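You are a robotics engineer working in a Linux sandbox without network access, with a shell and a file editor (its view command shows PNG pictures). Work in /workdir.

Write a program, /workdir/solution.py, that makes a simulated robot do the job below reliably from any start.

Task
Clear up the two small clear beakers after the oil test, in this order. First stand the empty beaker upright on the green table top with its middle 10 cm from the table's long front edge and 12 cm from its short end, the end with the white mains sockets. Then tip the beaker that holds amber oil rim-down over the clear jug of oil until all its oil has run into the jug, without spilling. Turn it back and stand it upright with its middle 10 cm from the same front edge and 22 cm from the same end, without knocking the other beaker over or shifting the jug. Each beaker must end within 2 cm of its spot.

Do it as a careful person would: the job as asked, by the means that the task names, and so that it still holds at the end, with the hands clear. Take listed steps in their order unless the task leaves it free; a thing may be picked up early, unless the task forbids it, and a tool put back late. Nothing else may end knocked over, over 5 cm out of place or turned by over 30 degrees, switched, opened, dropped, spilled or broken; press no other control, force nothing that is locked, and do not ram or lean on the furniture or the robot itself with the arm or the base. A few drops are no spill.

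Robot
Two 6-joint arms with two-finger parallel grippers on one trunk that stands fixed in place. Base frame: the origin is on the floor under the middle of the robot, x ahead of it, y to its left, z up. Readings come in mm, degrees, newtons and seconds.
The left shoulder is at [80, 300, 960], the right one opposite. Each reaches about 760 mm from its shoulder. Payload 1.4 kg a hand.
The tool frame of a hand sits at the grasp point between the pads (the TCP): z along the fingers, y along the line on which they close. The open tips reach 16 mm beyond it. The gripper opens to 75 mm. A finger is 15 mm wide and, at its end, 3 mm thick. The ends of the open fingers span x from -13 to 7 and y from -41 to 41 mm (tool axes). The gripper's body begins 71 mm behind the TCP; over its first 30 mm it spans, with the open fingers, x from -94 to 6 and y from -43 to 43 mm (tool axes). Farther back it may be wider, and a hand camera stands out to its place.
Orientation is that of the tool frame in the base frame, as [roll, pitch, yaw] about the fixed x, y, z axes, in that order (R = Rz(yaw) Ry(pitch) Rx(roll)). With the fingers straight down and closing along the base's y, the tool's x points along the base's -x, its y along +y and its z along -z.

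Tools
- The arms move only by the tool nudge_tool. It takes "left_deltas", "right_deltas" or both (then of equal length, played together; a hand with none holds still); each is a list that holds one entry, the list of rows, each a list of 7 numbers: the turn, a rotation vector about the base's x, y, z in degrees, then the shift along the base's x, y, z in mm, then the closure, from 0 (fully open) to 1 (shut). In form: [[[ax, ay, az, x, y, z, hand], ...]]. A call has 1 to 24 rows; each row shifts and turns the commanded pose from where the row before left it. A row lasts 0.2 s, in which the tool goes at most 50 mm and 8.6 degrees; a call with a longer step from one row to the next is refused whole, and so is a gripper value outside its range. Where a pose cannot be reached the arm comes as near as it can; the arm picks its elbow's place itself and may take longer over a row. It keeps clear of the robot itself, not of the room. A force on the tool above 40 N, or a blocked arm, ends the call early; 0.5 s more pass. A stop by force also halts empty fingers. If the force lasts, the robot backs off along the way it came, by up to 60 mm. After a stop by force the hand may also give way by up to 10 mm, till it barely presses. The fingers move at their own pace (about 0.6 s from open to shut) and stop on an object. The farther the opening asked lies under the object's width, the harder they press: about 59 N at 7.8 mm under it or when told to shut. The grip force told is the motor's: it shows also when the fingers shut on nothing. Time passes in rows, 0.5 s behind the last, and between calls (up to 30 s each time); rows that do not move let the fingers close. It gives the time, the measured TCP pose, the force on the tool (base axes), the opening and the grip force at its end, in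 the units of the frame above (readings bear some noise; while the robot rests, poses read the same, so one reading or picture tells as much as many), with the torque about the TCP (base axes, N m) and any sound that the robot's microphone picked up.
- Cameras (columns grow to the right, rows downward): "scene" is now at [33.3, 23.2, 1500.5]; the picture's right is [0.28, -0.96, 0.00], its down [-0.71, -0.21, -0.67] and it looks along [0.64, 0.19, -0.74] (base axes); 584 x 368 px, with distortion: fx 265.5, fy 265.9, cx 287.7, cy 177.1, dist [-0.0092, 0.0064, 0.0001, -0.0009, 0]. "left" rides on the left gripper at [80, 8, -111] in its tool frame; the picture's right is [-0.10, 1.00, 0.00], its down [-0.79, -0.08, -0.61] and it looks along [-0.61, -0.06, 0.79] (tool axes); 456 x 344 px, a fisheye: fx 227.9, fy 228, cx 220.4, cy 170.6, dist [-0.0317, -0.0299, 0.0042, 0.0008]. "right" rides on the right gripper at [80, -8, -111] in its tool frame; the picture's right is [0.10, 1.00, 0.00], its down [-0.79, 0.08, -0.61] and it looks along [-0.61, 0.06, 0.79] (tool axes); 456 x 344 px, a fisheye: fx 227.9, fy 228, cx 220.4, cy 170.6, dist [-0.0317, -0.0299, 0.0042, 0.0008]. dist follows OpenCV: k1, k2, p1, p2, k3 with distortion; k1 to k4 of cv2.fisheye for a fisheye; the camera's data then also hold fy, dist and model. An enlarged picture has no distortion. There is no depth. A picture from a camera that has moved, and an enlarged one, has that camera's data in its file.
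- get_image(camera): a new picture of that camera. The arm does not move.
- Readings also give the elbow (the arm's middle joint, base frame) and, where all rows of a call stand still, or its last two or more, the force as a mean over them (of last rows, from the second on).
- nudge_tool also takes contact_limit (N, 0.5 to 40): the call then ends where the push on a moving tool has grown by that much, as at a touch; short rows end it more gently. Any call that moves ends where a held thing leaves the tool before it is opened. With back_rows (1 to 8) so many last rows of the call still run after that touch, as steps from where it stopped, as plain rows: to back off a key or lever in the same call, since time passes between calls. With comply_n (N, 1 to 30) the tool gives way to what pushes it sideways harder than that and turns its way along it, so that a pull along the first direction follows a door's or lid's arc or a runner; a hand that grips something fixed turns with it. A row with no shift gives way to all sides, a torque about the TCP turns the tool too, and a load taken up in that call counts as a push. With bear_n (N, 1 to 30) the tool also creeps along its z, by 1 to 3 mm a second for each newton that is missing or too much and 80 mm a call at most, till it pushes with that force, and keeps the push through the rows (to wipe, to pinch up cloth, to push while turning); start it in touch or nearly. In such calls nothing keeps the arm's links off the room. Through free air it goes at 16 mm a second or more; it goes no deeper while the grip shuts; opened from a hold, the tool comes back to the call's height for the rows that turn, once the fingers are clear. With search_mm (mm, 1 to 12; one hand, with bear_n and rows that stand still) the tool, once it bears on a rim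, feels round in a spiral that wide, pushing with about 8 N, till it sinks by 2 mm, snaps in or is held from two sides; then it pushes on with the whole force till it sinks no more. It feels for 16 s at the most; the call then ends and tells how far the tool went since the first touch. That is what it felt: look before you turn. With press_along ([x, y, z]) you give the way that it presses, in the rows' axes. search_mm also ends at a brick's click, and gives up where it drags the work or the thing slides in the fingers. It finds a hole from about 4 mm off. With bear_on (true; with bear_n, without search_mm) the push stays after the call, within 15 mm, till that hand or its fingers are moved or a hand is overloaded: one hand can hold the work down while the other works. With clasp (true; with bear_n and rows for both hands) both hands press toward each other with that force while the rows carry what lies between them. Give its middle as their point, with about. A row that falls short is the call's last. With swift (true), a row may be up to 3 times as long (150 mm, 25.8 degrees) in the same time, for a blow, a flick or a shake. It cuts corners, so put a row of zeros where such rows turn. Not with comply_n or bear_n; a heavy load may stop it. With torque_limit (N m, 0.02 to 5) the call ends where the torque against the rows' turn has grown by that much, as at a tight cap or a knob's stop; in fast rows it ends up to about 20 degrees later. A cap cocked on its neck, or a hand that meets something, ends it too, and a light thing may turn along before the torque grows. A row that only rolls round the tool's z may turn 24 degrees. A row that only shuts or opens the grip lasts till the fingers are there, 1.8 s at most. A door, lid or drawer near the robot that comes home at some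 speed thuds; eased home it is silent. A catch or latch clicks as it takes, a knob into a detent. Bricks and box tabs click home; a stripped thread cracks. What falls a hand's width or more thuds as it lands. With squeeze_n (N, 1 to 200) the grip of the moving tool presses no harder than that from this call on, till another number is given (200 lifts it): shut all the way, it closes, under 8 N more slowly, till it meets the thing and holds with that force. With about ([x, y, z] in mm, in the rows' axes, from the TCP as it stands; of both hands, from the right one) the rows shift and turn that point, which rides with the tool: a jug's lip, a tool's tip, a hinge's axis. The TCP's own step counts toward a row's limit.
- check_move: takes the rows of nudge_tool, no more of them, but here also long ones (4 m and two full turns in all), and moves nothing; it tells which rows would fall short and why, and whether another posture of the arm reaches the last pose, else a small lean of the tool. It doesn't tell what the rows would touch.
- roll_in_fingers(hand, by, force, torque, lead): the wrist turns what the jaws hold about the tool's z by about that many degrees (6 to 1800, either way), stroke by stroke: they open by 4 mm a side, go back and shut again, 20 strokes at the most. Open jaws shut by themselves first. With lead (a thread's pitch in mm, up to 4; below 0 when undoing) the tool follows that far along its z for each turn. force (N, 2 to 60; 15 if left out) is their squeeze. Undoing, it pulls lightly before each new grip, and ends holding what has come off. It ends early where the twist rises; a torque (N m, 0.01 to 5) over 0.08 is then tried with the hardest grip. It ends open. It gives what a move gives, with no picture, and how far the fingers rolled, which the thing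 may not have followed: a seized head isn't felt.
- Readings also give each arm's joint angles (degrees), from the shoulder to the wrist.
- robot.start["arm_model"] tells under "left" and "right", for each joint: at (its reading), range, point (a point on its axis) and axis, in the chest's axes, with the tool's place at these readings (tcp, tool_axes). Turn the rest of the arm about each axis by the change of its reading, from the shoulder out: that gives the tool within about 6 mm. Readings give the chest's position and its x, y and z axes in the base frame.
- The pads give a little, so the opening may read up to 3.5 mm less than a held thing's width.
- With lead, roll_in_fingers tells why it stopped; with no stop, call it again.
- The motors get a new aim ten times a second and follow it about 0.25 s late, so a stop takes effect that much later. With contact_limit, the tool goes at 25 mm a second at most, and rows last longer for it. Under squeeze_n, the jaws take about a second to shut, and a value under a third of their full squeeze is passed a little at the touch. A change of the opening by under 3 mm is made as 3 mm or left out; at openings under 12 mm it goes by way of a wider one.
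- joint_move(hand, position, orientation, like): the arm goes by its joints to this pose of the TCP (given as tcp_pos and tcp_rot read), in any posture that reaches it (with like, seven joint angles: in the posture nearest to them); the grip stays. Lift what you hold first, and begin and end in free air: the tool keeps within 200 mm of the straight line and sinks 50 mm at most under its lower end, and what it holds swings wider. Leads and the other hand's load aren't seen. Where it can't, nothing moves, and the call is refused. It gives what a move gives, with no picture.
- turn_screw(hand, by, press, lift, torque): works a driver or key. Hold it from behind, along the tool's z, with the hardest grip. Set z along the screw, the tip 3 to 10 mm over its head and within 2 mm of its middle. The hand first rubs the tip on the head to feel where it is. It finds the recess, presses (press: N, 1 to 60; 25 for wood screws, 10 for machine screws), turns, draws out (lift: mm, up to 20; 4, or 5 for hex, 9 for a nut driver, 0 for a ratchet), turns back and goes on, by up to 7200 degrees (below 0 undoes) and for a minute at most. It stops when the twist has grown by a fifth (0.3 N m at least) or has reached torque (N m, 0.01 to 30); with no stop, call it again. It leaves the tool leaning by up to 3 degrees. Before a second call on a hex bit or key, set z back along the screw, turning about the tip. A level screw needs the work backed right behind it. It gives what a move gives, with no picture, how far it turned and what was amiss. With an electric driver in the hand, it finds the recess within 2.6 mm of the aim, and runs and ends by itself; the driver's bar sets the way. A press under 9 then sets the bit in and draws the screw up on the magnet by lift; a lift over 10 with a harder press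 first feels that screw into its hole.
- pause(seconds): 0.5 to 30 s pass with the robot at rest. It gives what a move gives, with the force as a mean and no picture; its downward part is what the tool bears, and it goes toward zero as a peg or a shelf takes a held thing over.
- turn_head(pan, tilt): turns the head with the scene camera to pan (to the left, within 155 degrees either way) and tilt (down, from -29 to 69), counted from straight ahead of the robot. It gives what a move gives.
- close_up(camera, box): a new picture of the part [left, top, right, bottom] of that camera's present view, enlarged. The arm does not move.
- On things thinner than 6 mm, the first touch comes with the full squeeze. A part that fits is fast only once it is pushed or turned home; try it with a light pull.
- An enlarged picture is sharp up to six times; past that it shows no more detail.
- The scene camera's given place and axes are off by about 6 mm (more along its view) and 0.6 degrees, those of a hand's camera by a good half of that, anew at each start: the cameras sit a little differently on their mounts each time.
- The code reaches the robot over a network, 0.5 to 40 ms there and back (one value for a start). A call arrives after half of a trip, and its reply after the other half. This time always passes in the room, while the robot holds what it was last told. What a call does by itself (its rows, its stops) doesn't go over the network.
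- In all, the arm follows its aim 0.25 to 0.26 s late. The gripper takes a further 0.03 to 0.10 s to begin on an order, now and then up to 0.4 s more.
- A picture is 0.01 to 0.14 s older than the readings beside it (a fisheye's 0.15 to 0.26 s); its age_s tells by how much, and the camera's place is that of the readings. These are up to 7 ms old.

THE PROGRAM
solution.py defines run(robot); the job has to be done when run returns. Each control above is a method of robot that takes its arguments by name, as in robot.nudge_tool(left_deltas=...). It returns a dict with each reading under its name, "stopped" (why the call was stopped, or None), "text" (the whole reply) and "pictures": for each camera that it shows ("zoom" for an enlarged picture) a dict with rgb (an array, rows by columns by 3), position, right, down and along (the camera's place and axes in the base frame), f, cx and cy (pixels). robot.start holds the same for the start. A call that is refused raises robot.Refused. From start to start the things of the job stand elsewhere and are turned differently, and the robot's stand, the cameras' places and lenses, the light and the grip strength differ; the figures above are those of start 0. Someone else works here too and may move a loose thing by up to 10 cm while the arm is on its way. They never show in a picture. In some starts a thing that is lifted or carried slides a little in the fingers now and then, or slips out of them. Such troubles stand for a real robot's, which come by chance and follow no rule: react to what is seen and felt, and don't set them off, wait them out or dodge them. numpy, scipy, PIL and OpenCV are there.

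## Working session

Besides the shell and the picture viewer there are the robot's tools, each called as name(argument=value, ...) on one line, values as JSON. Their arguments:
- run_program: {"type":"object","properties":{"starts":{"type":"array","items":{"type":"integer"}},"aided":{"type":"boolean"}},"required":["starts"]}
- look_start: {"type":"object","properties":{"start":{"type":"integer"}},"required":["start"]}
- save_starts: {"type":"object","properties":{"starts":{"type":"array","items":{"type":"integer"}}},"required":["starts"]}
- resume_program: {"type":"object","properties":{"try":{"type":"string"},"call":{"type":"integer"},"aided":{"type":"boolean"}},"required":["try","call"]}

Start 0 reads:
clock: 0.0
left_tcp_pos: [306.5, 300.1, 884.9]
left_tcp_rot: [179.6, 0.3, 179.6]
left_wrist_force: [-0.4, 0.4, -0.3]
left_ft_torque: [0.01, 0.02, 0.03]
left_opening: 75.0
left_grip_force: 0.0
left_joint angles: [0.3, 7.9, 0.0, 118.3, 53.5, 90.4, -0.1]
left_elbow: [115.9, 300.0, 1221.1]
right_tcp_pos: [396.6, -301.1, 884.4]
right_tcp_rot: [179.7, -0.1, 180.0]
right_wrist_force: [-0.2, -0.4, -0.9]
right_ft_torque: [0.0, -0.01, -0.02]
right_opening: 75.0
right_grip_force: 0.0
right_joint angles: [-0.3, 26.8, 0.0, 93.4, 59.9, 89.7, -0.3]
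right_elbow: [199.1, -301.1, 1196.0]
chest position: [-0.2, -0.0, 960.0]
chest axes: [[1.0, 0.0, 0.0], [0.0, 1.0, 0.0], [0.0, 0.0, 1.0]]
head pan, tilt: [16.3, 48.0]
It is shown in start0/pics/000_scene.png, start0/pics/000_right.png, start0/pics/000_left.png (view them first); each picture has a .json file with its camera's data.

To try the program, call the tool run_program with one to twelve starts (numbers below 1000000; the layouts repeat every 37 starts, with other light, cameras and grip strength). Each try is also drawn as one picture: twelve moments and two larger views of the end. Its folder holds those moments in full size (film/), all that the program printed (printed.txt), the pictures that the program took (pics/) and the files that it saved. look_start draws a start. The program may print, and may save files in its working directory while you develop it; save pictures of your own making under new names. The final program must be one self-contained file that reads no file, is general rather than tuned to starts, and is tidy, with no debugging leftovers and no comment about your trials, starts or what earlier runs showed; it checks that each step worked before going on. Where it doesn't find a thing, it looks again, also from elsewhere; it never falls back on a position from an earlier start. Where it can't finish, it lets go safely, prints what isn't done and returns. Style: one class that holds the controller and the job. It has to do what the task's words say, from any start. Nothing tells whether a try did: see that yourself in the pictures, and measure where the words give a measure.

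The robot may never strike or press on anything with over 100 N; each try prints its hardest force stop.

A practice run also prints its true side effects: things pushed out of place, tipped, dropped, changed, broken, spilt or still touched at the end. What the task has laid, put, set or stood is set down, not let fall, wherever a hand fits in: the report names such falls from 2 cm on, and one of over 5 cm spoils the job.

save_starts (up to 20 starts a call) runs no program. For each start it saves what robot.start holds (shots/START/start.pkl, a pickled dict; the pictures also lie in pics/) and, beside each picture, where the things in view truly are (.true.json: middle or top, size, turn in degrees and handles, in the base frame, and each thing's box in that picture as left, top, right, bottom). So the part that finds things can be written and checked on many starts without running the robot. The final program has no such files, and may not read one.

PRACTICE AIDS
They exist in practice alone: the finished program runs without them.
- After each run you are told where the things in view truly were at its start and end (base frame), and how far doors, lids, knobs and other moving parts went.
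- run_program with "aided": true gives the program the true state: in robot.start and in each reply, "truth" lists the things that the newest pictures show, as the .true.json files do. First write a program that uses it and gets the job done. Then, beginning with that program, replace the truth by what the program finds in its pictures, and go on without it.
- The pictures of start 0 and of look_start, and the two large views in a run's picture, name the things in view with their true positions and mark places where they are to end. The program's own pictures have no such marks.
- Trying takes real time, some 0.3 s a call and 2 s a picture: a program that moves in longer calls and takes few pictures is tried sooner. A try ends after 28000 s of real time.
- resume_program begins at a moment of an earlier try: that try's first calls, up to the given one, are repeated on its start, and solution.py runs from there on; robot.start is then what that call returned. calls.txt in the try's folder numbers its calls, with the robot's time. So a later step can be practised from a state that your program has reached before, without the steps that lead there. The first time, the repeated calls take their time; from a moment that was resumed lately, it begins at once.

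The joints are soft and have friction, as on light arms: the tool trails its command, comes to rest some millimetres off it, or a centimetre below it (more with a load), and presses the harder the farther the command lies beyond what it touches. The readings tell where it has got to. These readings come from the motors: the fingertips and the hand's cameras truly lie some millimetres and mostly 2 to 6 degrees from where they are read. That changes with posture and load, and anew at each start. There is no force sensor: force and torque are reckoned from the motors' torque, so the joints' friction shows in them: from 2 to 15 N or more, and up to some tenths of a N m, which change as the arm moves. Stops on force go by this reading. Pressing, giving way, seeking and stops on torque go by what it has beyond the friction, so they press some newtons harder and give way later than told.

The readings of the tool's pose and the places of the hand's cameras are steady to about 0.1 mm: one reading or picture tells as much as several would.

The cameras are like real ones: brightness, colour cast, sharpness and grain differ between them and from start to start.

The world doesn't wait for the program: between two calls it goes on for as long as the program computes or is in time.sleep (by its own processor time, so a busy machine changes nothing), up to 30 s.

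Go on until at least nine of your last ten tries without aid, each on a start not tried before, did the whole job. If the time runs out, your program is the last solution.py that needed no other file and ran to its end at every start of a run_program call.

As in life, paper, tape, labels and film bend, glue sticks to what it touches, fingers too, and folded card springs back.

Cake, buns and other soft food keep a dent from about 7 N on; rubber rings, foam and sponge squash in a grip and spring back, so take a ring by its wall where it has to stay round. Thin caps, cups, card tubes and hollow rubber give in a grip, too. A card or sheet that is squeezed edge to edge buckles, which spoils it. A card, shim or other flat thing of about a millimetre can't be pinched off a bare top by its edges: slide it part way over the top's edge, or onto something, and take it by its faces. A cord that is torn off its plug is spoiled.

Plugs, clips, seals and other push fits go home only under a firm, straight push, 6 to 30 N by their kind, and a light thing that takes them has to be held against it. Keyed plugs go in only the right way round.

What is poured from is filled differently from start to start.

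```bash
cd /workdir; ls -laR . | head -50; cat start0/pics/*.json; nproc; free -g; python3 -V; pip list 2>/dev/null
```

```text
.:
total 16
drwxr-xr-x  4 agent agent 4096 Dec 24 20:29 .
drwxr-xr-x 22 root  root  4096 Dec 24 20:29 ..
drwxr-xr-x  2 agent agent 4096 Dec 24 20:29 pics
drwxr-xr-x  3 agent agent 4096 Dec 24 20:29 start0

./pics:
total 8
drwxr-xr-x 2 agent agent 4096 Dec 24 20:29 .
drwxr-xr-x 4 agent agent 4096 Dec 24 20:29 ..

./start0:
total 12
drwxr-xr-x 3 agent agent 4096 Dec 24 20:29 .
drwxr-xr-x 4 agent agent 4096 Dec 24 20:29 ..
drwxr-xr-x 2 agent agent 4096 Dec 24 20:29 pics

./start0/pics:
total 824
drwxr-xr-x 2 agent agent   4096 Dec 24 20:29 .
drwxr-xr-x 3 agent agent   4096 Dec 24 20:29 ..
-rw-r--r-- 1 agent agent    273 Jan  1  1970 000_left.json
-rw-r--r-- 1 agent agent 237949 Jan  1  1970 000_left.png
-rw-r--r-- 1 agent agent    272 Jan  1  1970 000_right.json
-rw-r--r-- 1 agent agent 210756 Jan  1  1970 000_right.png
-rw-r--r-- 1 agent agent    272 Jan  1  1970 000_scene.json
-rw-r--r-- 1 agent agent 364616 Jan  1  1970 000_scene.png
{"position": [226.8, 308.0, 995.1], "right": [0.1045, 0.9945, 0.0061], "down": [0.7837, -0.0861, 0.6151], "along": [0.6122, -0.0595, -0.7884], "f": 227.9, "cx": 220.4, "cy": 170.6, "fy": 228.0, "dist": [-0.0317, -0.0299, 0.0042, 0.0008], "model": "fisheye", "age_s": 0.238}{"position": [316.0, -308.2, 994.6], "right": [-0.0977, 0.9952, 0.0041], "down": [0.7878, 0.0749, 0.6113], "along": [0.6081, 0.063, -0.7914], "f": 227.9, "cx": 220.4, "cy": 170.6, "fy": 228.0, "dist": [-0.0317, -0.0299, 0.0042, 0.0008], "model": "fisheye", "age_s": 0.181}{"position": [33.3, 23.2, 1500.5], "right": [0.2811, -0.9597, 0.0], "down": [-0.7136, -0.2091, -0.6686], "along": [0.6417, 0.188, -0.7436], "f": 265.5, "cx": 287.7, "cy": 177.1, "fy":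 265.9, "dist": [-0.0092, 0.0064, 0.0001, -0.0009, 0], "model": "radial", "age_s": 0.044}2
               total        used        free      shared  buff/cache   available
Mem:               3           0           3           0           0           3
Swap:              0           0           0
Python 3.13.15
```

View /workdir/start0/pics/000_scene.png

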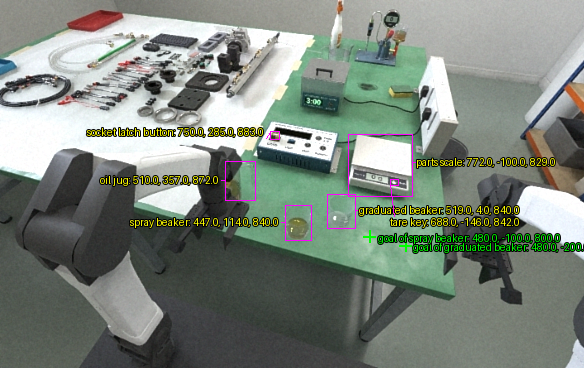

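View /workdir/start0/pics/000_right.png

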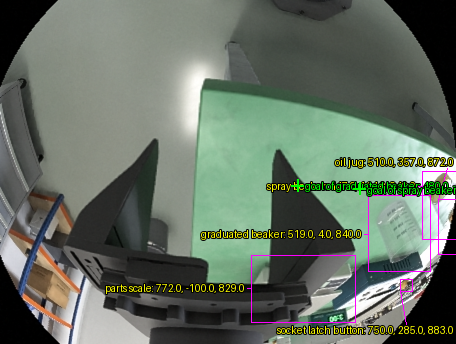

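View /workdir/start0/pics/000_left.png

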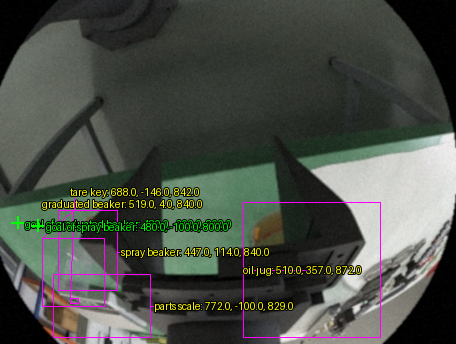

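save_starts(starts=[0,1,2,3,4,5,6,7,8,9,10,11,12,13,14,15,16,17,18,19])

```text
shots/0: start.pkl, pics/000_scene.true.json, pics/000_right.true.json, pics/000_left.true.json
shots/1: start.pkl, pics/000_scene.true.json, pics/000_right.true.json, pics/000_left.true.json
shots/2: start.pkl, pics/000_scene.true.json, pics/000_right.true.json, pics/000_left.true.json
shots/3: start.pkl, pics/000_scene.true.json, pics/000_right.true.json, pics/000_left.true.json
shots/4: start.pkl, pics/000_scene.true.json, pics/000_right.true.json, pics/000_left.true.json
shots/5: start.pkl, pics/000_scene.true.json, pics/000_right.true.json, pics/000_left.true.json
shots/6: start.pkl, pics/000_scene.true.json, pics/000_right.true.json, pics/000_left.true.json
shots/7: start.pkl, pics/000_scene.true.json, pics/000_right.true.json, pics/000_left.true.json
shots/8: start.pkl, pics/000_scene.true.json, pics/000_right.true.json, pics/000_left.true.json
shots/9: start.pkl, pics/000_scene.true.json, pics/000_right.true.json, pics/000_left.true.json
shots/10: start.pkl, pics/000_scene.true.json, pics/000_right.true.json, pics/000_left.true.json
shots/11: start.pkl, pics/000_scene.true.json, pics/000_right.true.json, pics/000_left.true.json
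shots/12: start.pkl, pics/000_scene.true.json, pics/000_right.true.json, pics/000_left.true.json
shots/13: start.pkl, pics/000_scene.true.json, pics/000_right.true.json, pics/000_left.true.json
shots/14: start.pkl, pics/000_scene.true.json, pics/000_right.true.json, pics/000_left.true.json
shots/15: start.pkl, pics/000_scene.true.json, pics/000_right.true.json, pics/000_left.true.json
shots/16: start.pkl, pics/000_scene.true.json, pics/000_right.true.json, pics/000_left.true.json
shots/17: start.pkl, pics/000_scene.true.json, pics/000_right.true.json, pics/000_left.true.json
shots/18: start.pkl, pics/000_scene.true.json, pics/000_right.true.json, pics/000_left.true.json
shots/19: start.pkl, pics/000_scene.true.json, pics/000_right.true.json, pics/000_left.true.json
```

look_start(start=1)

```text
clock: 0.0
left_tcp_pos: [307.0, 297.7, 885.0]
left_tcp_rot: [-179.6, 0.3, 179.5]
left_wrist_force: [0.3, -0.8, 0.6]
left_ft_torque: [-0.02, 0.0, 0.0]
left_opening: 75.0
left_grip_force: 0.1
left_joint angles: [0.3, 7.9, 0.0, 118.3, 53.5, 89.6, -0.2]
left_elbow: [115.9, 300.0, 1222.1]
right_tcp_pos: [396.9, -302.0, 884.4]
right_tcp_rot: [-179.8, 0.0, -179.9]
right_wrist_force: [0.0, -0.9, -0.7]
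right_ft_torque: [-0.01, -0.01, -0.02]
right_opening: 75.0
right_grip_force: 0.1
right_joint angles: [-0.2, 26.8, 0.0, 93.4, 59.8, 90.2, -0.3]
right_elbow: [198.9, -300.1, 1196.0]
chest position: [0.1, 0.1, 959.9]
chest axes: [[1.0, 0.0, 0.0], [0.0, 1.0, 0.0], [0.0, 0.0, 1.0]]
head pan, tilt: [3.8, 41.4]
pictures: runs/002_start1/pics/000_scene.png, runs/002_start1/pics/000_right.png, runs/002_start1/pics/000_left.png
```

save_starts(starts=[20,21,22,23,24,25,26,27,28,29,30,31,32,33,34,35,36])

```text
shots/20: start.pkl, pics/000_scene.true.json, pics/000_right.true.json, pics/000_left.true.json
shots/21: start.pkl, pics/000_scene.true.json, pics/000_right.true.json, pics/000_left.true.json
shots/22: start.pkl, pics/000_scene.true.json, pics/000_right.true.json, pics/000_left.true.json
shots/23: start.pkl, pics/000_scene.true.json, pics/000_right.true.json, pics/000_left.true.json
shots/24: start.pkl, pics/000_scene.true.json, pics/000_right.true.json, pics/000_left.true.json
shots/25: start.pkl, pics/000_scene.true.json, pics/000_right.true.json, pics/000_left.true.json
shots/26: start.pkl, pics/000_scene.true.json, pics/000_right.true.json, pics/000_left.true.json
shots/27: start.pkl, pics/000_scene.true.json, pics/000_right.true.json, pics/000_left.true.json
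shots/28: start.pkl, pics/000_scene.true.json, pics/000_right.true.json, pics/000_left.true.json
shots/29: start.pkl, pics/000_scene.true.json, pics/000_right.true.json, pics/000_left.true.json
shots/30: start.pkl, pics/000_scene.true.json, pics/000_right.true.json, pics/000_left.true.json
shots/31: start.pkl, pics/000_scene.true.json, pics/000_right.true.json, pics/000_left.true.json
shots/32: start.pkl, pics/000_scene.true.json, pics/000_right.true.json, pics/000_left.true.json
shots/33: start.pkl, pics/000_scene.true.json, pics/000_right.true.json, pics/000_left.true.json
shots/34: start.pkl, pics/000_scene.true.json, pics/000_right.true.json, pics/000_left.true.json
shots/35: start.pkl, pics/000_scene.true.json, pics/000_right.true.json, pics/000_left.true.json
shots/36: start.pkl, pics/000_scene.true.json, pics/000_right.true.json, pics/000_left.true.json
```

```bash
cd /workdir; ls -R shots/0; cat shots/0/pics/*.true.json; python3 -c "
import pickle,numpy as np
s=pickle.load(open('shots/0/start.pkl','rb'))
for k,v in s.items():
    if k=='pictures':
        for c,p in v.items(): print(c,{a:(b.shape if hasattr(b,'shape') and b.ndim==3 else b) for a,b in p.items()})
    else: print(k,repr(v))
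"; python3 -c "
import cv2,scipy,numpy,PIL; print(cv2.__version__,scipy.__version__,numpy.__version__,PIL.__version__)"; python3 -c "import matplotlib"; python3 -c "import torch"; python3 -c "import sklearn"; which gcc g++ cc
```

```text
shots/0:
pics
start.pkl

shots/0/pics:
000_left.json
000_left.png
000_left.true.json
000_right.json
000_right.png
000_right.true.json
000_scene.json
000_scene.png
000_scene.true.json
{"time_s": 0.0, "things": [{"name": "graduated beaker", "centre": [519.0, 4.0, 840.0], "size": [72.0, 70.0, 80.0], "yaw": -49.0, "tilt": 0, "foot_top_z": [800.0, 880.0], "box": [42, 238, 104, 306]}, {"name": "green table top", "top": [500.0, 50.0, 800.0], "size": [640.0, 180.0], "yaw": -90.0}, {"name": "spray beaker", "centre": [447.0, 114.0, 840.0], "size": [72.0, 70.0, 80.0], "yaw": 157.0, "tilt": 0, "foot_top_z": [800.0, 880.0], "box": [58, 210, 117, 290]}, {"name": "oil jug", "centre": [510.0, 357.0, 872.0], "size": [173.0, 120.0, 145.0], "yaw": -61.0, "tilt": 0, "foot_top_z": [800.0, 945.0], "handles": [[549.0, 287.0, 880.0]], "box": [243, 202, 380, 337]}, {"name": "tare key", "centre": [688.0, -146.0, 842.0], "handles": [[688.0, -146.0, 844.0]], "moves": "slides", "axis": [0.0, 0.0, -1.0], "now": -0.0, "shut_open": [0.0, 2.0], "box": [70, 298, 78, 303]}, {"name": "parts scale", "centre": [772.0, -100.0, 829.0], "size": [196.0, 219.0, 57.0], "yaw": -90.0, "tilt": 0, "foot_top_z": [800.0, 857.0], "box": [53, 274, 150, 337]}, {"name": "socket latch button", "centre": [750.0, 285.0, 883.0], "handles": [[739.0, 285.0, 883.0]], "moves": "slides", "axis": [1.0, 0.0, 0.0], "now": -0.0, "shut_open": [0.0, 4.0]}]}{"time_s": 0.0, "things": [{"name": "graduated beaker", "centre": [519.0, 4.0, 840.0], "size": [72.0, 70.0, 80.0], "yaw": -49.0, "tilt": 0, "foot_top_z":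 [800.0, 880.0], "box": [368, 195, 430, 271]}, {"name": "green table top", "top": [500.0, 50.0, 800.0], "size": [640.0, 180.0], "yaw": -90.0}, {"name": "spray beaker", "centre": [447.0, 114.0, 840.0], "size": [72.0, 70.0, 80.0], "yaw": 157.0, "tilt": 0, "foot_top_z": [800.0, 880.0], "box": [422, 171, 458, 239]}, {"name": "oil jug", "centre": [510.0, 357.0, 872.0], "size": [173.0, 120.0, 145.0], "yaw": -61.0, "tilt": 0, "foot_top_z": [800.0, 945.0], "handles": [[549.0, 287.0, 880.0]], "box": [438, 199, 457, 254]}, {"name": "tare key", "centre": [688.0, -146.0, 842.0], "handles": [[688.0, -146.0, 844.0]], "moves": "slides", "axis": [0.0, 0.0, -1.0], "now": -0.0, "shut_open": [0.0, 2.0]}, {"name": "parts scale", "centre": [772.0, -100.0, 829.0], "size": [196.0, 219.0, 57.0], "yaw": -90.0, "tilt": 0, "foot_top_z": [800.0, 857.0], "box": [251, 255, 355, 322]}, {"name": "socket latch button", "centre": [750.0, 285.0, 883.0], "handles": [[739.0, 285.0, 883.0]], "moves": "slides", "axis": [1.0, 0.0, 0.0], "now": -0.0, "shut_open": [0.0, 4.0], "box": [400, 279, 412, 291]}]}{"time_s": 0.0, "things": [{"name": "graduated beaker", "centre": [519.0, 4.0, 840.0], "size": [72.0, 70.0, 80.0], "yaw": -49.0, "tilt": 0, "foot_top_z": [800.0, 880.0], "box": [327, 194, 355, 228]}, {"name": "green table top", "top": [500.0, 50.0, 800.0], "size": [640.0, 180.0], "yaw": -90.0}, {"name": "spray beaker", "centre": [447.0, 114.0, 840.0], "size": [72.0, 70.0, 80.0], "yaw": 157.0, "tilt": 0, "foot_top_z": [800.0, 880.0], "box": [285, 205, 311, 240]}, {"name": "oil jug", "centre": [510.0, 357.0, 872.0], "size": [173.0, 120.0, 145.0], "yaw": -61.0, "tilt": 0, "foot_top_z": [800.0, 945.0], "handles": [[549.0, 287.0, 880.0]], "box": [225, 161, 255, 200]}, {"name": "tare key", "centre": [688.0, -146.0, 842.0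], "handles": [[688.0, -146.0, 844.0]], "moves": "slides", "axis": [0.0, 0.0, -1.0], "now": -0.0, "shut_open": [0.0, 2.0], "box": [390, 179, 398, 185]}, {"name": "parts scale", "centre": [772.0, -100.0, 829.0], "size": [196.0, 219.0, 57.0], "yaw": -90.0, "tilt": 0, "foot_top_z": [800.0, 857.0], "box": [348, 134, 412, 196]}, {"name": "socket latch button", "centre": [750.0, 285.0, 883.0], "handles": [[739.0, 285.0, 883.0]], "moves": "slides", "axis": [1.0, 0.0, 0.0], "now": -0.0, "shut_open": [0.0, 4.0], "box": [270, 131, 279, 139]}]}stopped None
text 'clock: 0.0\nleft_tcp_pos: [306.5, 300.1, 884.9]\nleft_tcp_rot: [179.6, 0.3, 179.6]\nleft_wrist_force: [-0.4, 0.4, -0.3]\nleft_ft_torque: [0.01, 0.02, 0.03]\nleft_opening: 75.0\nleft_grip_force: 0.0\nleft_joint angles: [0.3, 7.9, 0.0, 118.3, 53.5, 90.4, -0.1]\nleft_elbow: [115.9, 300.0, 1221.1]\nright_tcp_pos: [396.6, -301.1, 884.4]\nright_tcp_rot: [179.7, -0.1, 180.0]\nright_wrist_force: [-0.2, -0.4, -0.9]\nright_ft_torque: [0.0, -0.01, -0.02]\nright_opening: 75.0\nright_grip_force: 0.0\nright_joint angles: [-0.3, 26.8, 0.0, 93.4, 59.9, 89.7, -0.3]\nright_elbow: [199.1, -301.1, 1196.0]\nchest position: [-0.2, -0.0, 960.0]\nchest axes: [[1.0, 0.0, 0.0], [0.0, 1.0, 0.0], [0.0, 0.0, 1.0]]\nhead pan, tilt: [16.3, 48.0]'
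clock 0.0
left_tcp_pos [306.5, 300.1, 884.9]
left_tcp_rot [179.6, 0.3, 179.6]
left_wrist_force [-0.4, 0.4, -0.3]
left_ft_torque [0.01, 0.02, 0.03]
left_opening 75.0
left_grip_force 0.0
left_joint angles [0.3, 7.9, 0.0, 118.3, 53.5, 90.4, -0.1]
left_elbow [115.9, 300.0, 1221.1]
right_tcp_pos [396.6, -301.1, 884.4]
right_tcp_rot [179.7, -0.1, 180.0]
right_wrist_force [-0.2, -0.4, -0.9]
right_ft_torque [0.0, -0.01, -0.02]
right_opening 75.0
right_grip_force 0.0
right_joint angles [-0.3, 26.8, 0.0, 93.4, 59.9, 89.7, -0.3]
right_elbow [199.1, -301.1, 1196.0]
chest position [-0.2, -0.0, 960.0]
chest axes [[1.0, 0.0, 0.0], [0.0, 1.0, 0.0], [0.0, 0.0, 1.0]]
head pan, tilt [16.3, 48.0]
scene {'position': array([  33.3,   23.2, 1500.5]), 'right': array([ 0.2811, -0.9597,  0.    ]), 'down': array([-0.7136, -0.2091, -0.6686]), 'along': array([ 0.6417,  0.188 , -0.7436]), 'f': 265.5, 'cx': 287.7, 'cy': 177.1, 'fy': 265.9, 'dist': array([-0.0092,  0.0064,  0.0001, -0.0009,  0.    ]), 'model': 'radial', 'age_s': 0.044, 'rgb': (368, 584, 3)}
right {'position': array([ 316. , -308.2,  994.6]), 'right': array([-0.0977,  0.9952,  0.0041]), 'down': array([0.7878, 0.0749, 0.6113]), 'along': array([ 0.6081,  0.063 , -0.7914]), 'f': 227.9, 'cx': 220.4, 'cy': 170.6, 'fy': 228.0, 'dist': array([-0.0317, -0.0299,  0.0042,  0.0008]), 'model': 'fisheye', 'age_s': 0.181, 'rgb': (344, 456, 3)}
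left {'position': array([226.8, 308. , 995.1]), 'right': array([0.1045, 0.9945, 0.0061]), 'down': array([ 0.7837, -0.0861,  0.6151]), 'along': array([ 0.6122, -0.0595, -0.7884]), 'f': 227.9, 'cx': 220.4, 'cy': 170.6, 'fy': 228.0, 'dist': array([-0.0317, -0.0299,  0.0042,  0.0008]), 'model': 'fisheye', 'age_s': 0.238, 'rgb': (344, 456, 3)}
arm_model {'left': {'at': [0.27, 7.9, 0.0, 118.29, 53.53, 90.41, -0.14], 'range': [[-148.0, 173.0], [-88.0, 118.0], [0.0, 0.0], [2.0, 175.0], [-88.0, 88.0], [2.0, 178.0], [-118.0, 118.0]], 'point': [[60.0, 300.0, -40.9], [80.0, 299.9, 0.0], [80.0, 299.9, 0.0], [116.3, 299.7, 261.5], [349.4, 298.6, 165.3], [389.3, 298.4, 91.5], [350.0, 298.9, 56.0]], 'axis': [[0.0, 0.0, -1.0], [0.0047, 1.0, 0.0], [0.0, 0.0, 0.0], [0.0047, 1.0, 0.0], [0.0047, 1.0, 0.0], [1.0, -0.0047, 0.005], [-0.005, -0.0071, 1.0]], 'slides': [False, False, False, False, False, False, False], 'tcp': [306.6, 300.1, -75.2], 'tool_axes': [[-1.0, 0.0072, -0.005], [0.0072, 1.0, 0.0071], [0.005, 0.0071, -1.0]]}, 'right': {'at': [-0.27, 26.79, 0.0, 93.36, 59.91, 89.71, -0.29], 'range': [[-148.0, 173.0], [-88.0, 118.0], [0.0, 0.0], [2.0, 175.0], [-88.0, 88.0], [2.0, 178.0], [-118.0, 118.0]], 'point': [[60.0, -300.0, -40.9], [80.0, -300.1, 0.0], [80.0, -300.1, 0.0], [199.0, -300.6, 235.7], [441.0, -301.8, 164.5], [480.4, -302.0, 90.5], [440.8, -301.6, 55.2]], 'axis': [[0.0, 0.0, 1.0], [0.0048, 1.0, 0.0], [0.0, 0.0, 0.0], [0.0048, 1.0, 0.0], [0.0048, 1.0, 0.0], [-1.0, 0.0048, 0.001], [-0.001, 0.005, -1.0]], 'slides': [False, False, False, False, False, False, False], 'tcp': [396.7, -301.0, -75.7], 'tool_axes': [[-1.0, -0.0002, 0.001], [-0.0002, 1.0, 0.005], [-0.001, 0.005, -1.0]]}}
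4.12.0 1.16.1 2.3.5 12.3.0Traceback (most recent call last):
  File "<string>", line 1, in <module>
    import matplotlib
ModuleNotFoundError: No module named 'matplotlib'
Traceback (most recent call last):
  File "<string>", line 1, in <module>
    import torch
ModuleNotFoundError: No module named 'torch'
Traceback (most recent call last):
  File "<string>", line 1, in <module>
    import sklearn
ModuleNotFoundError: No module named 'sklearn'
which: no gcc in (/usr/local/sbin:/usr/local/bin:/usr/sbin:/usr/bin:/sbin:/bin)
which: no g++ in (/usr/local/sbin:/usr/local/bin:/usr/sbin:/usr/bin:/sbin:/bin)
which: no cc in (/usr/local/sbin:/usr/local/bin:/usr/sbin:/usr/bin:/sbin:/bin)
```

```bash
cd /workdir; cat > lst.py <<'E'
import pickle,json,numpy as np,cv2
for i in range(37):
    s=pickle.load(open(f'shots/{i}/start.pkl','rb'))
    T={}
    for c in ('left','right','scene'):
        for t in json.load(open(f'shots/{i}/pics/000_{c}.true.json'))['things']: T[t['name']]=t
    def f(n):
        if n not in T: return 'NA'
        t=T[n]; return f"{t.get('centre',t.get('top'))} y{t['yaw']:.0f}"
    print(i,'tab',f('green table top'),T['green table top']['size'],'| G',f('graduated beaker'),'| S',f('spray beaker'),'| J',f('oil jug'),'| sc',f('parts scale'), s['head pan, tilt'], set(T)-{'graduated beaker','green table top','spray beaker','oil jug','tare key','parts scale','socket latch button'})
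    print('      ',s['left_tcp_pos'],s['right_tcp_pos'],T['graduated beaker']['size'],T['spray beaker']['size'],T.get('oil jug',{}).get('size'))
ims=[pickle.load(open(f'shots/{i}/start.pkl','rb'))['pictures']['scene']['rgb'] for i in range(36)]
for k in range(4):
    g=np.vstack([np.hstack(ims[k*9+r*3:k*9+r*3+3]) for r in range(3)])
    cv2.imwrite(f'pics/grid{k}.png',g[...,::-1])
E
python3 lst.py
```

```text
0 tab [500.0, 50.0, 800.0] y-90 [640.0, 180.0] | G [519.0, 4.0, 840.0] y-49 | S [447.0, 114.0, 840.0] y157 | J [510.0, 357.0, 872.0] y-61 | sc [772.0, -100.0, 829.0] y-90 [16.3, 48.0] set()
       [306.5, 300.1, 884.9] [396.6, -301.1, 884.4] [72.0, 70.0, 80.0] [72.0, 70.0, 80.0] [173.0, 120.0, 145.0]
1 tab [500.0, -50.0, 800.0] y-90 [640.0, 180.0] | G [494.0, -32.0, 840.0] y56 | S [460.0, 99.0, 840.0] y-73 | J [504.0, 253.0, 872.0] y-160 | sc [772.0, -200.0, 829.0] y-90 [3.8, 41.4] set()
       [307.0, 297.7, 885.0] [396.9, -302.0, 884.4] [72.0, 70.0, 80.0] [72.0, 70.0, 80.0] [173.0, 120.0, 145.0]
2 tab [500.0, 50.0, 800.0] y-90 [640.0, 180.0] | G [531.0, -128.0, 840.0] y130 | S [483.0, -8.0, 840.0] y-8 | J [505.0, 245.0, 872.0] y138 | sc [772.0, -100.0, 829.0] y-90 [-6.1, 57.9] set()
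       [306.6, 301.0, 885.0] [399.5, -302.6, 884.3] [72.0, 70.0, 80.0] [72.0, 70.0, 80.0] [173.0, 120.0, 145.0]
3 tab [601.0, 106.0, 800.0] y-135 [640.0, 180.0] | G [453.0, -139.0, 840.0] y175 | S [532.0, 61.0, 840.0] y-142 | J [680.0, 142.0, 872.0] y33 | sc [687.0, -192.0, 829.0] y-135 [-11.1, 51.1] {'lead tester plug', 'lead tester cord'}
       [398.7, 299.9, 885.3] [398.1, -301.1, 884.1] [72.0, 70.0, 80.0] [72.0, 70.0, 80.0] [173.0, 120.0, 145.0]
4 tab [500.0, 50.0, 800.0] y-90 [640.0, 180.0] | G [493.0, 25.0, 840.0] y59 | S [468.0, 188.0, 840.0] y177 | J [502.0, 352.0, 872.0] y163 | sc [772.0, -100.0, 829.0] y-90 [13.3, 49.6] set()
       [306.5, 301.8, 885.0] [398.1, -299.1, 884.5] [72.0, 70.0, 80.0] [72.0, 70.0, 80.0] [173.0, 120.0, 145.0]
5 tab [500.0, 50.0, 800.0] y-90 [640.0, 180.0] | G [486.0, 48.0, 840.0] y94 | S [458.0, 227.0, 840.0] y11 | J [500.0, 361.0, 872.0] y178 | sc [772.0, -100.0, 829.0] y-90 [15.7, 52.3] set()
       [302.8, 302.6, 888.4] [398.2, -298.7, 884.2] [72.0, 70.0, 80.0] [72.0, 70.0, 80.0] [173.0, 120.0, 145.0]
6 tab [500.0, 0.0, 800.0] y-90 [640.0, 180.0] | G [552.0, 87.0, 840.0] y58 | S [484.0, 208.0, 840.0] y158 | J [510.0, 356.0, 872.0] y-90 | sc [772.0, -150.0, 829.0] y-90 [9.1, 48.9] set()
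       [306.8, 300.0, 885.6] [398.6, -299.5, 884.4] [72.0, 70.0, 80.0] [72.0, 70.0, 80.0] [173.0, 120.0, 145.0]
7 tab [500.0, 50.0, 800.0] y-90 [640.0, 180.0] | G [507.0, -143.0, 840.0] y47 | S [458.0, 15.0, 840.0] y-118 | J [504.0, 210.0, 872.0] y-138 | sc [772.0, -100.0, 829.0] y-90 [6.4, 53.5] set()
       [303.3, 302.8, 886.1] [397.0, -299.6, 884.5] [72.0, 70.0, 80.0] [72.0, 70.0, 80.0] [173.0, 120.0, 145.0]
8 tab [601.0, 106.0, 800.0] y-135 [640.0, 180.0] | G [438.0, -134.0, 840.0] y16 | S [490.0, 50.0, 840.0] y-53 | J [625.0, 108.0, 872.0] y-28 | sc [687.0, -192.0, 829.0] y-135 [-8.4, 56.4] {'lead tester plug', 'lead tester cord'}
       [397.3, 300.9, 884.9] [396.3, -300.5, 884.3] [72.0, 70.0, 80.0] [72.0, 70.0, 80.0] [173.0, 120.0, 145.0]
9 tab [500.0, 50.0, 800.0] y-90 [640.0, 180.0] | G [452.0, -58.0, 840.0] y115 | S [421.0, 97.0, 840.0] y-176 | J [461.0, 259.0, 872.0] y162 | sc [772.0, -100.0, 829.0] y-90 [-4.4, 49.1] set()
       [307.7, 299.8, 884.5] [396.0, -303.4, 884.4] [72.0, 70.0, 80.0] [72.0, 70.0, 80.0] [173.0, 120.0, 145.0]
10 tab [500.0, -50.0, 800.0] y-90 [640.0, 180.0] | G [514.0, -37.0, 840.0] y-20 | S [481.0, 103.0, 840.0] y11 | J [517.0, 273.0, 872.0] y-13 | sc [772.0, -200.0, 829.0] y-90 [-8.2, 60.2] set()
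       [306.4, 302.3, 884.4] [397.5, -300.2, 884.0] [72.0, 70.0, 80.0] [72.0, 70.0, 80.0] [173.0, 120.0, 145.0]
11 tab [500.0, -50.0, 800.0] y-90 [640.0, 180.0] | G [492.0, -123.0, 840.0] y-124 | S [463.0, 77.0, 840.0] y77 | J [507.0, 250.0, 872.0] y-43 | sc [772.0, -200.0, 829.0] y-90 [12.3, 42.8] set()
       [308.0, 300.3, 885.0] [398.6, -298.3, 884.9] [72.0, 70.0, 80.0] [72.0, 70.0, 80.0] [173.0, 120.0, 145.0]
12 tab [500.0, 50.0, 800.0] y-90 [640.0, 180.0] | G [525.0, 29.0, 840.0] y-27 | S [486.0, 193.0, 840.0] y81 | J [530.0, 311.0, 872.0] y2 | sc [772.0, -100.0, 829.0] y-90 [11.8, 42.3] set()
       [305.7, 298.1, 887.2] [397.3, -299.8, 884.4] [72.0, 70.0, 80.0] [72.0, 70.0, 80.0] [173.0, 120.0, 145.0]
13 tab [500.0, 0.0, 800.0] y-90 [640.0, 180.0] | G [539.0, -281.0, 840.0] y-180 | S [477.0, -128.0, 840.0] y93 | J [519.0, 59.0, 872.0] y-123 | sc NA [9.6, 50.2] {'power key'}
       [396.8, 300.3, 885.1] [271.7, -586.4, 882.5] [72.0, 70.0, 80.0] [72.0, 70.0, 80.0] [173.0, 120.0, 145.0]
14 tab [500.0, 0.0, 800.0] y-90 [640.0, 180.0] | G [548.0, 17.0, 840.0] y-81 | S [473.0, 127.0, 840.0] y-81 | J [482.0, 306.0, 872.0] y176 | sc [772.0, -150.0, 829.0] y-90 [12.6, 54.8] set()
       [305.3, 300.0, 885.1] [398.3, -302.3, 884.6] [72.0, 70.0, 80.0] [72.0, 70.0, 80.0] [173.0, 120.0, 145.0]
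15 tab [600.0, 50.0, 800.0] y-90 [640.0, 180.0] | G [639.0, -171.0, 840.0] y178 | S [554.0, -54.0, 840.0] y-116 | J [606.0, 190.0, 872.0] y-66 | sc NA [10.5, 43.5] set()
       [397.6, 302.0, 885.4] [396.7, -297.5, 884.6] [72.0, 70.0, 80.0] [72.0, 70.0, 80.0] [173.0, 120.0, 145.0]
16 tab [500.0, 50.0, 800.0] y-90 [640.0, 180.0] | G [527.0, 93.0, 840.0] y-70 | S [470.0, 208.0, 840.0] y-90 | J [520.0, 365.0, 872.0] y-45 | sc [772.0, -100.0, 829.0] y-90 [0.6, 50.5] set()
       [308.6, 300.4, 885.4] [397.8, -300.3, 884.4] [72.0, 70.0, 80.0] [72.0, 70.0, 80.0] [173.0, 120.0, 145.0]
17 tab [500.0, 50.0, 800.0] y-90 [640.0, 180.0] | G [557.0, -125.0, 840.0] y-10 | S [457.0, -53.0, 840.0] y-90 | J [502.0, 160.0, 872.0] y-84 | sc [772.0, -100.0, 829.0] y-90 [7.5, 41.4] set()
       [307.3, 301.2, 885.5] [399.1, -302.8, 884.4] [72.0, 70.0, 80.0] [72.0, 70.0, 80.0] [173.0, 120.0, 145.0]
18 tab [450.0, 100.0, 800.0] y-90 [640.0, 180.0] | G [492.0, 93.0, 840.0] y-107 | S [445.0, 267.0, 840.0] y-53 | J [460.0, 439.0, 872.0] y-90 | sc [722.0, -50.0, 829.0] y-90 [7.2, 60.6] {'test key', 'power key'}
       [307.1, 300.2, 885.2] [397.8, -297.0, 884.6] [72.0, 70.0, 80.0] [72.0, 70.0, 80.0] [173.0, 120.0, 145.0]
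19 tab [500.0, 50.0, 800.0] y-90 [640.0, 180.0] | G [496.0, -265.0, 840.0] y-81 | S [459.0, -102.0, 840.0] y-14 | J [524.0, 72.0, 872.0] y21 | sc [772.0, -100.0, 829.0] y-90 [-4.2, 44.4] {'test key', 'ohm key', 'power key'}
       [396.8, 296.9, 885.1] [397.3, -302.7, 884.2] [72.0, 70.0, 80.0] [72.0, 70.0, 80.0] [173.0, 120.0, 145.0]
20 tab [450.0, 0.0, 800.0] y-90 [640.0, 180.0] | G [480.0, -194.0, 840.0] y-138 | S [396.0, -88.0, 840.0] y103 | J [440.0, 147.0, 872.0] y-69 | sc [722.0, -150.0, 829.0] y-90 [14.3, 60.7] {'test key', 'ohm key', 'power key'}
       [396.9, 300.1, 885.0] [396.5, -302.5, 884.1] [72.0, 70.0, 80.0] [72.0, 70.0, 80.0] [173.0, 120.0, 145.0]
21 tab [450.0, 50.0, 800.0] y-90 [640.0, 180.0] | G [455.0, -99.0, 840.0] y67 | S [432.0, 61.0, 840.0] y91 | J [457.0, 263.0, 872.0] y40 | sc [722.0, -100.0, 829.0] y-90 [-2.8, 51.6] {'test key', 'power key'}
       [380.0, 411.0, 885.9] [398.9, -301.1, 884.4] [72.0, 70.0, 80.0] [72.0, 70.0, 80.0] [173.0, 120.0, 145.0]
22 tab [500.0, 50.0, 800.0] y-90 [640.0, 180.0] | G [532.0, 80.0, 840.0] y125 | S [453.0, 241.0, 840.0] y46 | J [510.0, 399.0, 872.0] y-90 | sc [772.0, -100.0, 829.0] y-90 [20.5, 45.9] set()
       [306.5, 300.2, 885.4] [399.2, -300.7, 884.7] [72.0, 70.0, 80.0] [72.0, 70.0, 80.0] [173.0, 120.0, 145.0]
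23 tab [500.0, 50.0, 800.0] y-90 [640.0, 180.0] | G [506.0, 108.0, 840.0] y158 | S [484.0, 210.0, 840.0] y-95 | J [528.0, 362.0, 872.0] y-162 | sc [772.0, -100.0, 829.0] y-90 [9.5, 48.3] set()
       [306.0, 300.9, 884.7] [397.6, -300.2, 884.3] [72.0, 70.0, 80.0] [72.0, 70.0, 80.0] [173.0, 120.0, 145.0]
24 tab [600.0, 50.0, 800.0] y-90 [640.0, 180.0] | G [590.0, -66.0, 840.0] y-110 | S [570.0, 37.0, 840.0] y-90 | J [593.0, 204.0, 872.0] y13 | sc NA [4.1, 48.5] set()
       [398.0, 299.6, 885.8] [397.7, -302.7, 884.5] [72.0, 70.0, 80.0] [72.0, 70.0, 80.0] [173.0, 120.0, 145.0]
25 tab [450.0, 50.0, 800.0] y-90 [640.0, 180.0] | G [500.0, -211.0, 840.0] y-90 | S [445.0, -107.0, 840.0] y-72 | J [459.0, 83.0, 872.0] y-123 | sc [722.0, -100.0, 829.0] y-90 [11.9, 49.5] {'test key', 'ohm key', 'power key'}
       [398.2, 299.3, 886.3] [398.1, -299.8, 885.7] [72.0, 70.0, 80.0] [72.0, 70.0, 80.0] [173.0, 120.0, 145.0]
26 tab [450.0, 0.0, 800.0] y-90 [640.0, 180.0] | G [507.0, -260.0, 840.0] y164 | S [423.0, -84.0, 840.0] y-172 | J [484.0, 129.0, 872.0] y50 | sc [722.0, -150.0, 829.0] y-90 [-2.9, 59.4] {'test key', 'ohm key', 'power key'}
       [397.1, 298.6, 885.1] [398.7, -297.0, 884.4] [72.0, 70.0, 80.0] [72.0, 70.0, 80.0] [173.0, 120.0, 145.0]
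27 tab [500.0, 0.0, 800.0] y-90 [640.0, 180.0] | G [558.0, 9.0, 840.0] y-167 | S [463.0, 212.0, 840.0] y-81 | J [510.0, 365.0, 872.0] y-90 | sc [772.0, -150.0, 829.0] y-90 [10.1, 55.2] set()
       [305.4, 297.9, 884.7] [397.4, -303.0, 884.5] [72.0, 70.0, 80.0] [72.0, 70.0, 80.0] [173.0, 120.0, 145.0]
28 tab [500.0, -50.0, 800.0] y-90 [640.0, 180.0] | G [526.0, -90.0, 840.0] y-166 | S [492.0, 27.0, 840.0] y-107 | J [507.0, 278.0, 872.0] y-174 | sc [772.0, -200.0, 829.0] y-90 [1.3, 47.9] set()
       [302.5, 302.0, 893.2] [397.7, -300.6, 884.5] [72.0, 70.0, 80.0] [72.0, 70.0, 80.0] [173.0, 120.0, 145.0]
29 tab [450.0, 0.0, 800.0] y-90 [640.0, 180.0] | G [503.0, -108.0, 840.0] y-143 | S [471.0, 14.0, 840.0] y-110 | J [523.0, 202.0, 872.0] y144 | sc [722.0, -150.0, 829.0] y-90 [3.4, 51.3] {'test key'}
       [307.9, 300.3, 884.6] [397.1, -302.1, 884.5] [72.0, 70.0, 80.0] [72.0, 70.0, 80.0] [173.0, 120.0, 145.0]
30 tab [530.0, 35.0, 800.0] y-135 [640.0, 180.0] | G [437.0, -95.0, 840.0] y-58 | S [464.0, 37.0, 840.0] y-130 | J [628.0, 133.0, 872.0] y-170 | sc [616.0, -263.0, 829.0] y-135 [-0.3, 54.9] {'power key', 'lead tester plug', 'ohm key', 'lead tester cord'}
       [396.0, 299.7, 886.9] [393.8, -300.2, 885.1] [72.0, 70.0, 80.0] [72.0, 70.0, 80.0] [173.0, 120.0, 145.0]
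31 tab [500.0, 50.0, 800.0] y-90 [640.0, 180.0] | G [551.0, -138.0, 840.0] y-143 | S [481.0, 14.0, 840.0] y20 | J [519.0, 251.0, 872.0] y95 | sc [772.0, -100.0, 829.0] y-90 [9.5, 46.7] set()
       [308.9, 297.7, 886.3] [397.8, -300.1, 885.6] [72.0, 70.0, 80.0] [72.0, 70.0, 80.0] [173.0, 120.0, 145.0]
32 tab [530.0, -35.0, 800.0] y-135 [640.0, 180.0] | G [532.0, -35.0, 840.0] y-70 | S [611.0, 88.0, 840.0] y-135 | J [755.0, 198.0, 872.0] y37 | sc [616.0, -334.0, 829.0] y-135 [-10.6, 59.4] {'lead tester plug', 'power key', 'test key', 'lead tester cord', 'ohm key'}
       [397.7, 300.2, 885.4] [398.0, -301.0, 884.7] [72.0, 70.0, 80.0] [72.0, 70.0, 80.0] [173.0, 120.0, 145.0]
33 tab [450.0, 0.0, 800.0] y-90 [640.0, 180.0] | G [448.0, -174.0, 840.0] y131 | S [406.0, -31.0, 840.0] y-90 | J [465.0, 198.0, 872.0] y-16 | sc [722.0, -150.0, 829.0] y-90 [-10.4, 60.5] {'test key'}
       [379.4, 409.6, 885.3] [398.5, -296.2, 884.1] [72.0, 70.0, 80.0] [72.0, 70.0, 80.0] [173.0, 120.0, 145.0]
34 tab [600.0, -50.0, 800.0] y-90 [640.0, 180.0] | G [608.0, -57.0, 840.0] y-60 | S [554.0, 98.0, 840.0] y39 | J [601.0, 254.0, 872.0] y12 | sc NA [-11.6, 51.8] set()
       [398.0, 301.8, 885.8] [397.9, -302.9, 884.4] [72.0, 70.0, 80.0] [72.0, 70.0, 80.0] [173.0, 120.0, 145.0]
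35 tab [500.0, 50.0, 800.0] y-90 [640.0, 180.0] | G [538.0, -33.0, 840.0] y99 | S [462.0, 74.0, 840.0] y-99 | J [504.0, 233.0, 872.0] y129 | sc [772.0, -100.0, 829.0] y-90 [10.0, 48.0] set()
       [306.3, 298.0, 885.3] [397.1, -299.7, 884.4] [72.0, 70.0, 80.0] [72.0, 70.0, 80.0] [173.0, 120.0, 145.0]
36 tab [450.0, 100.0, 800.0] y-90 [640.0, 180.0] | G [509.0, -110.0, 840.0] y28 | S [462.0, 72.0, 840.0] y88 | J [485.0, 238.0, 872.0] y37 | sc [722.0, -50.0, 829.0] y-90 [4.0, 59.4] {'test key', 'power key'}
       [308.3, 301.0, 885.0] [396.7, -296.9, 884.2] [72.0, 70.0, 80.0] [72.0, 70.0, 80.0] [173.0, 120.0, 145.0]
```

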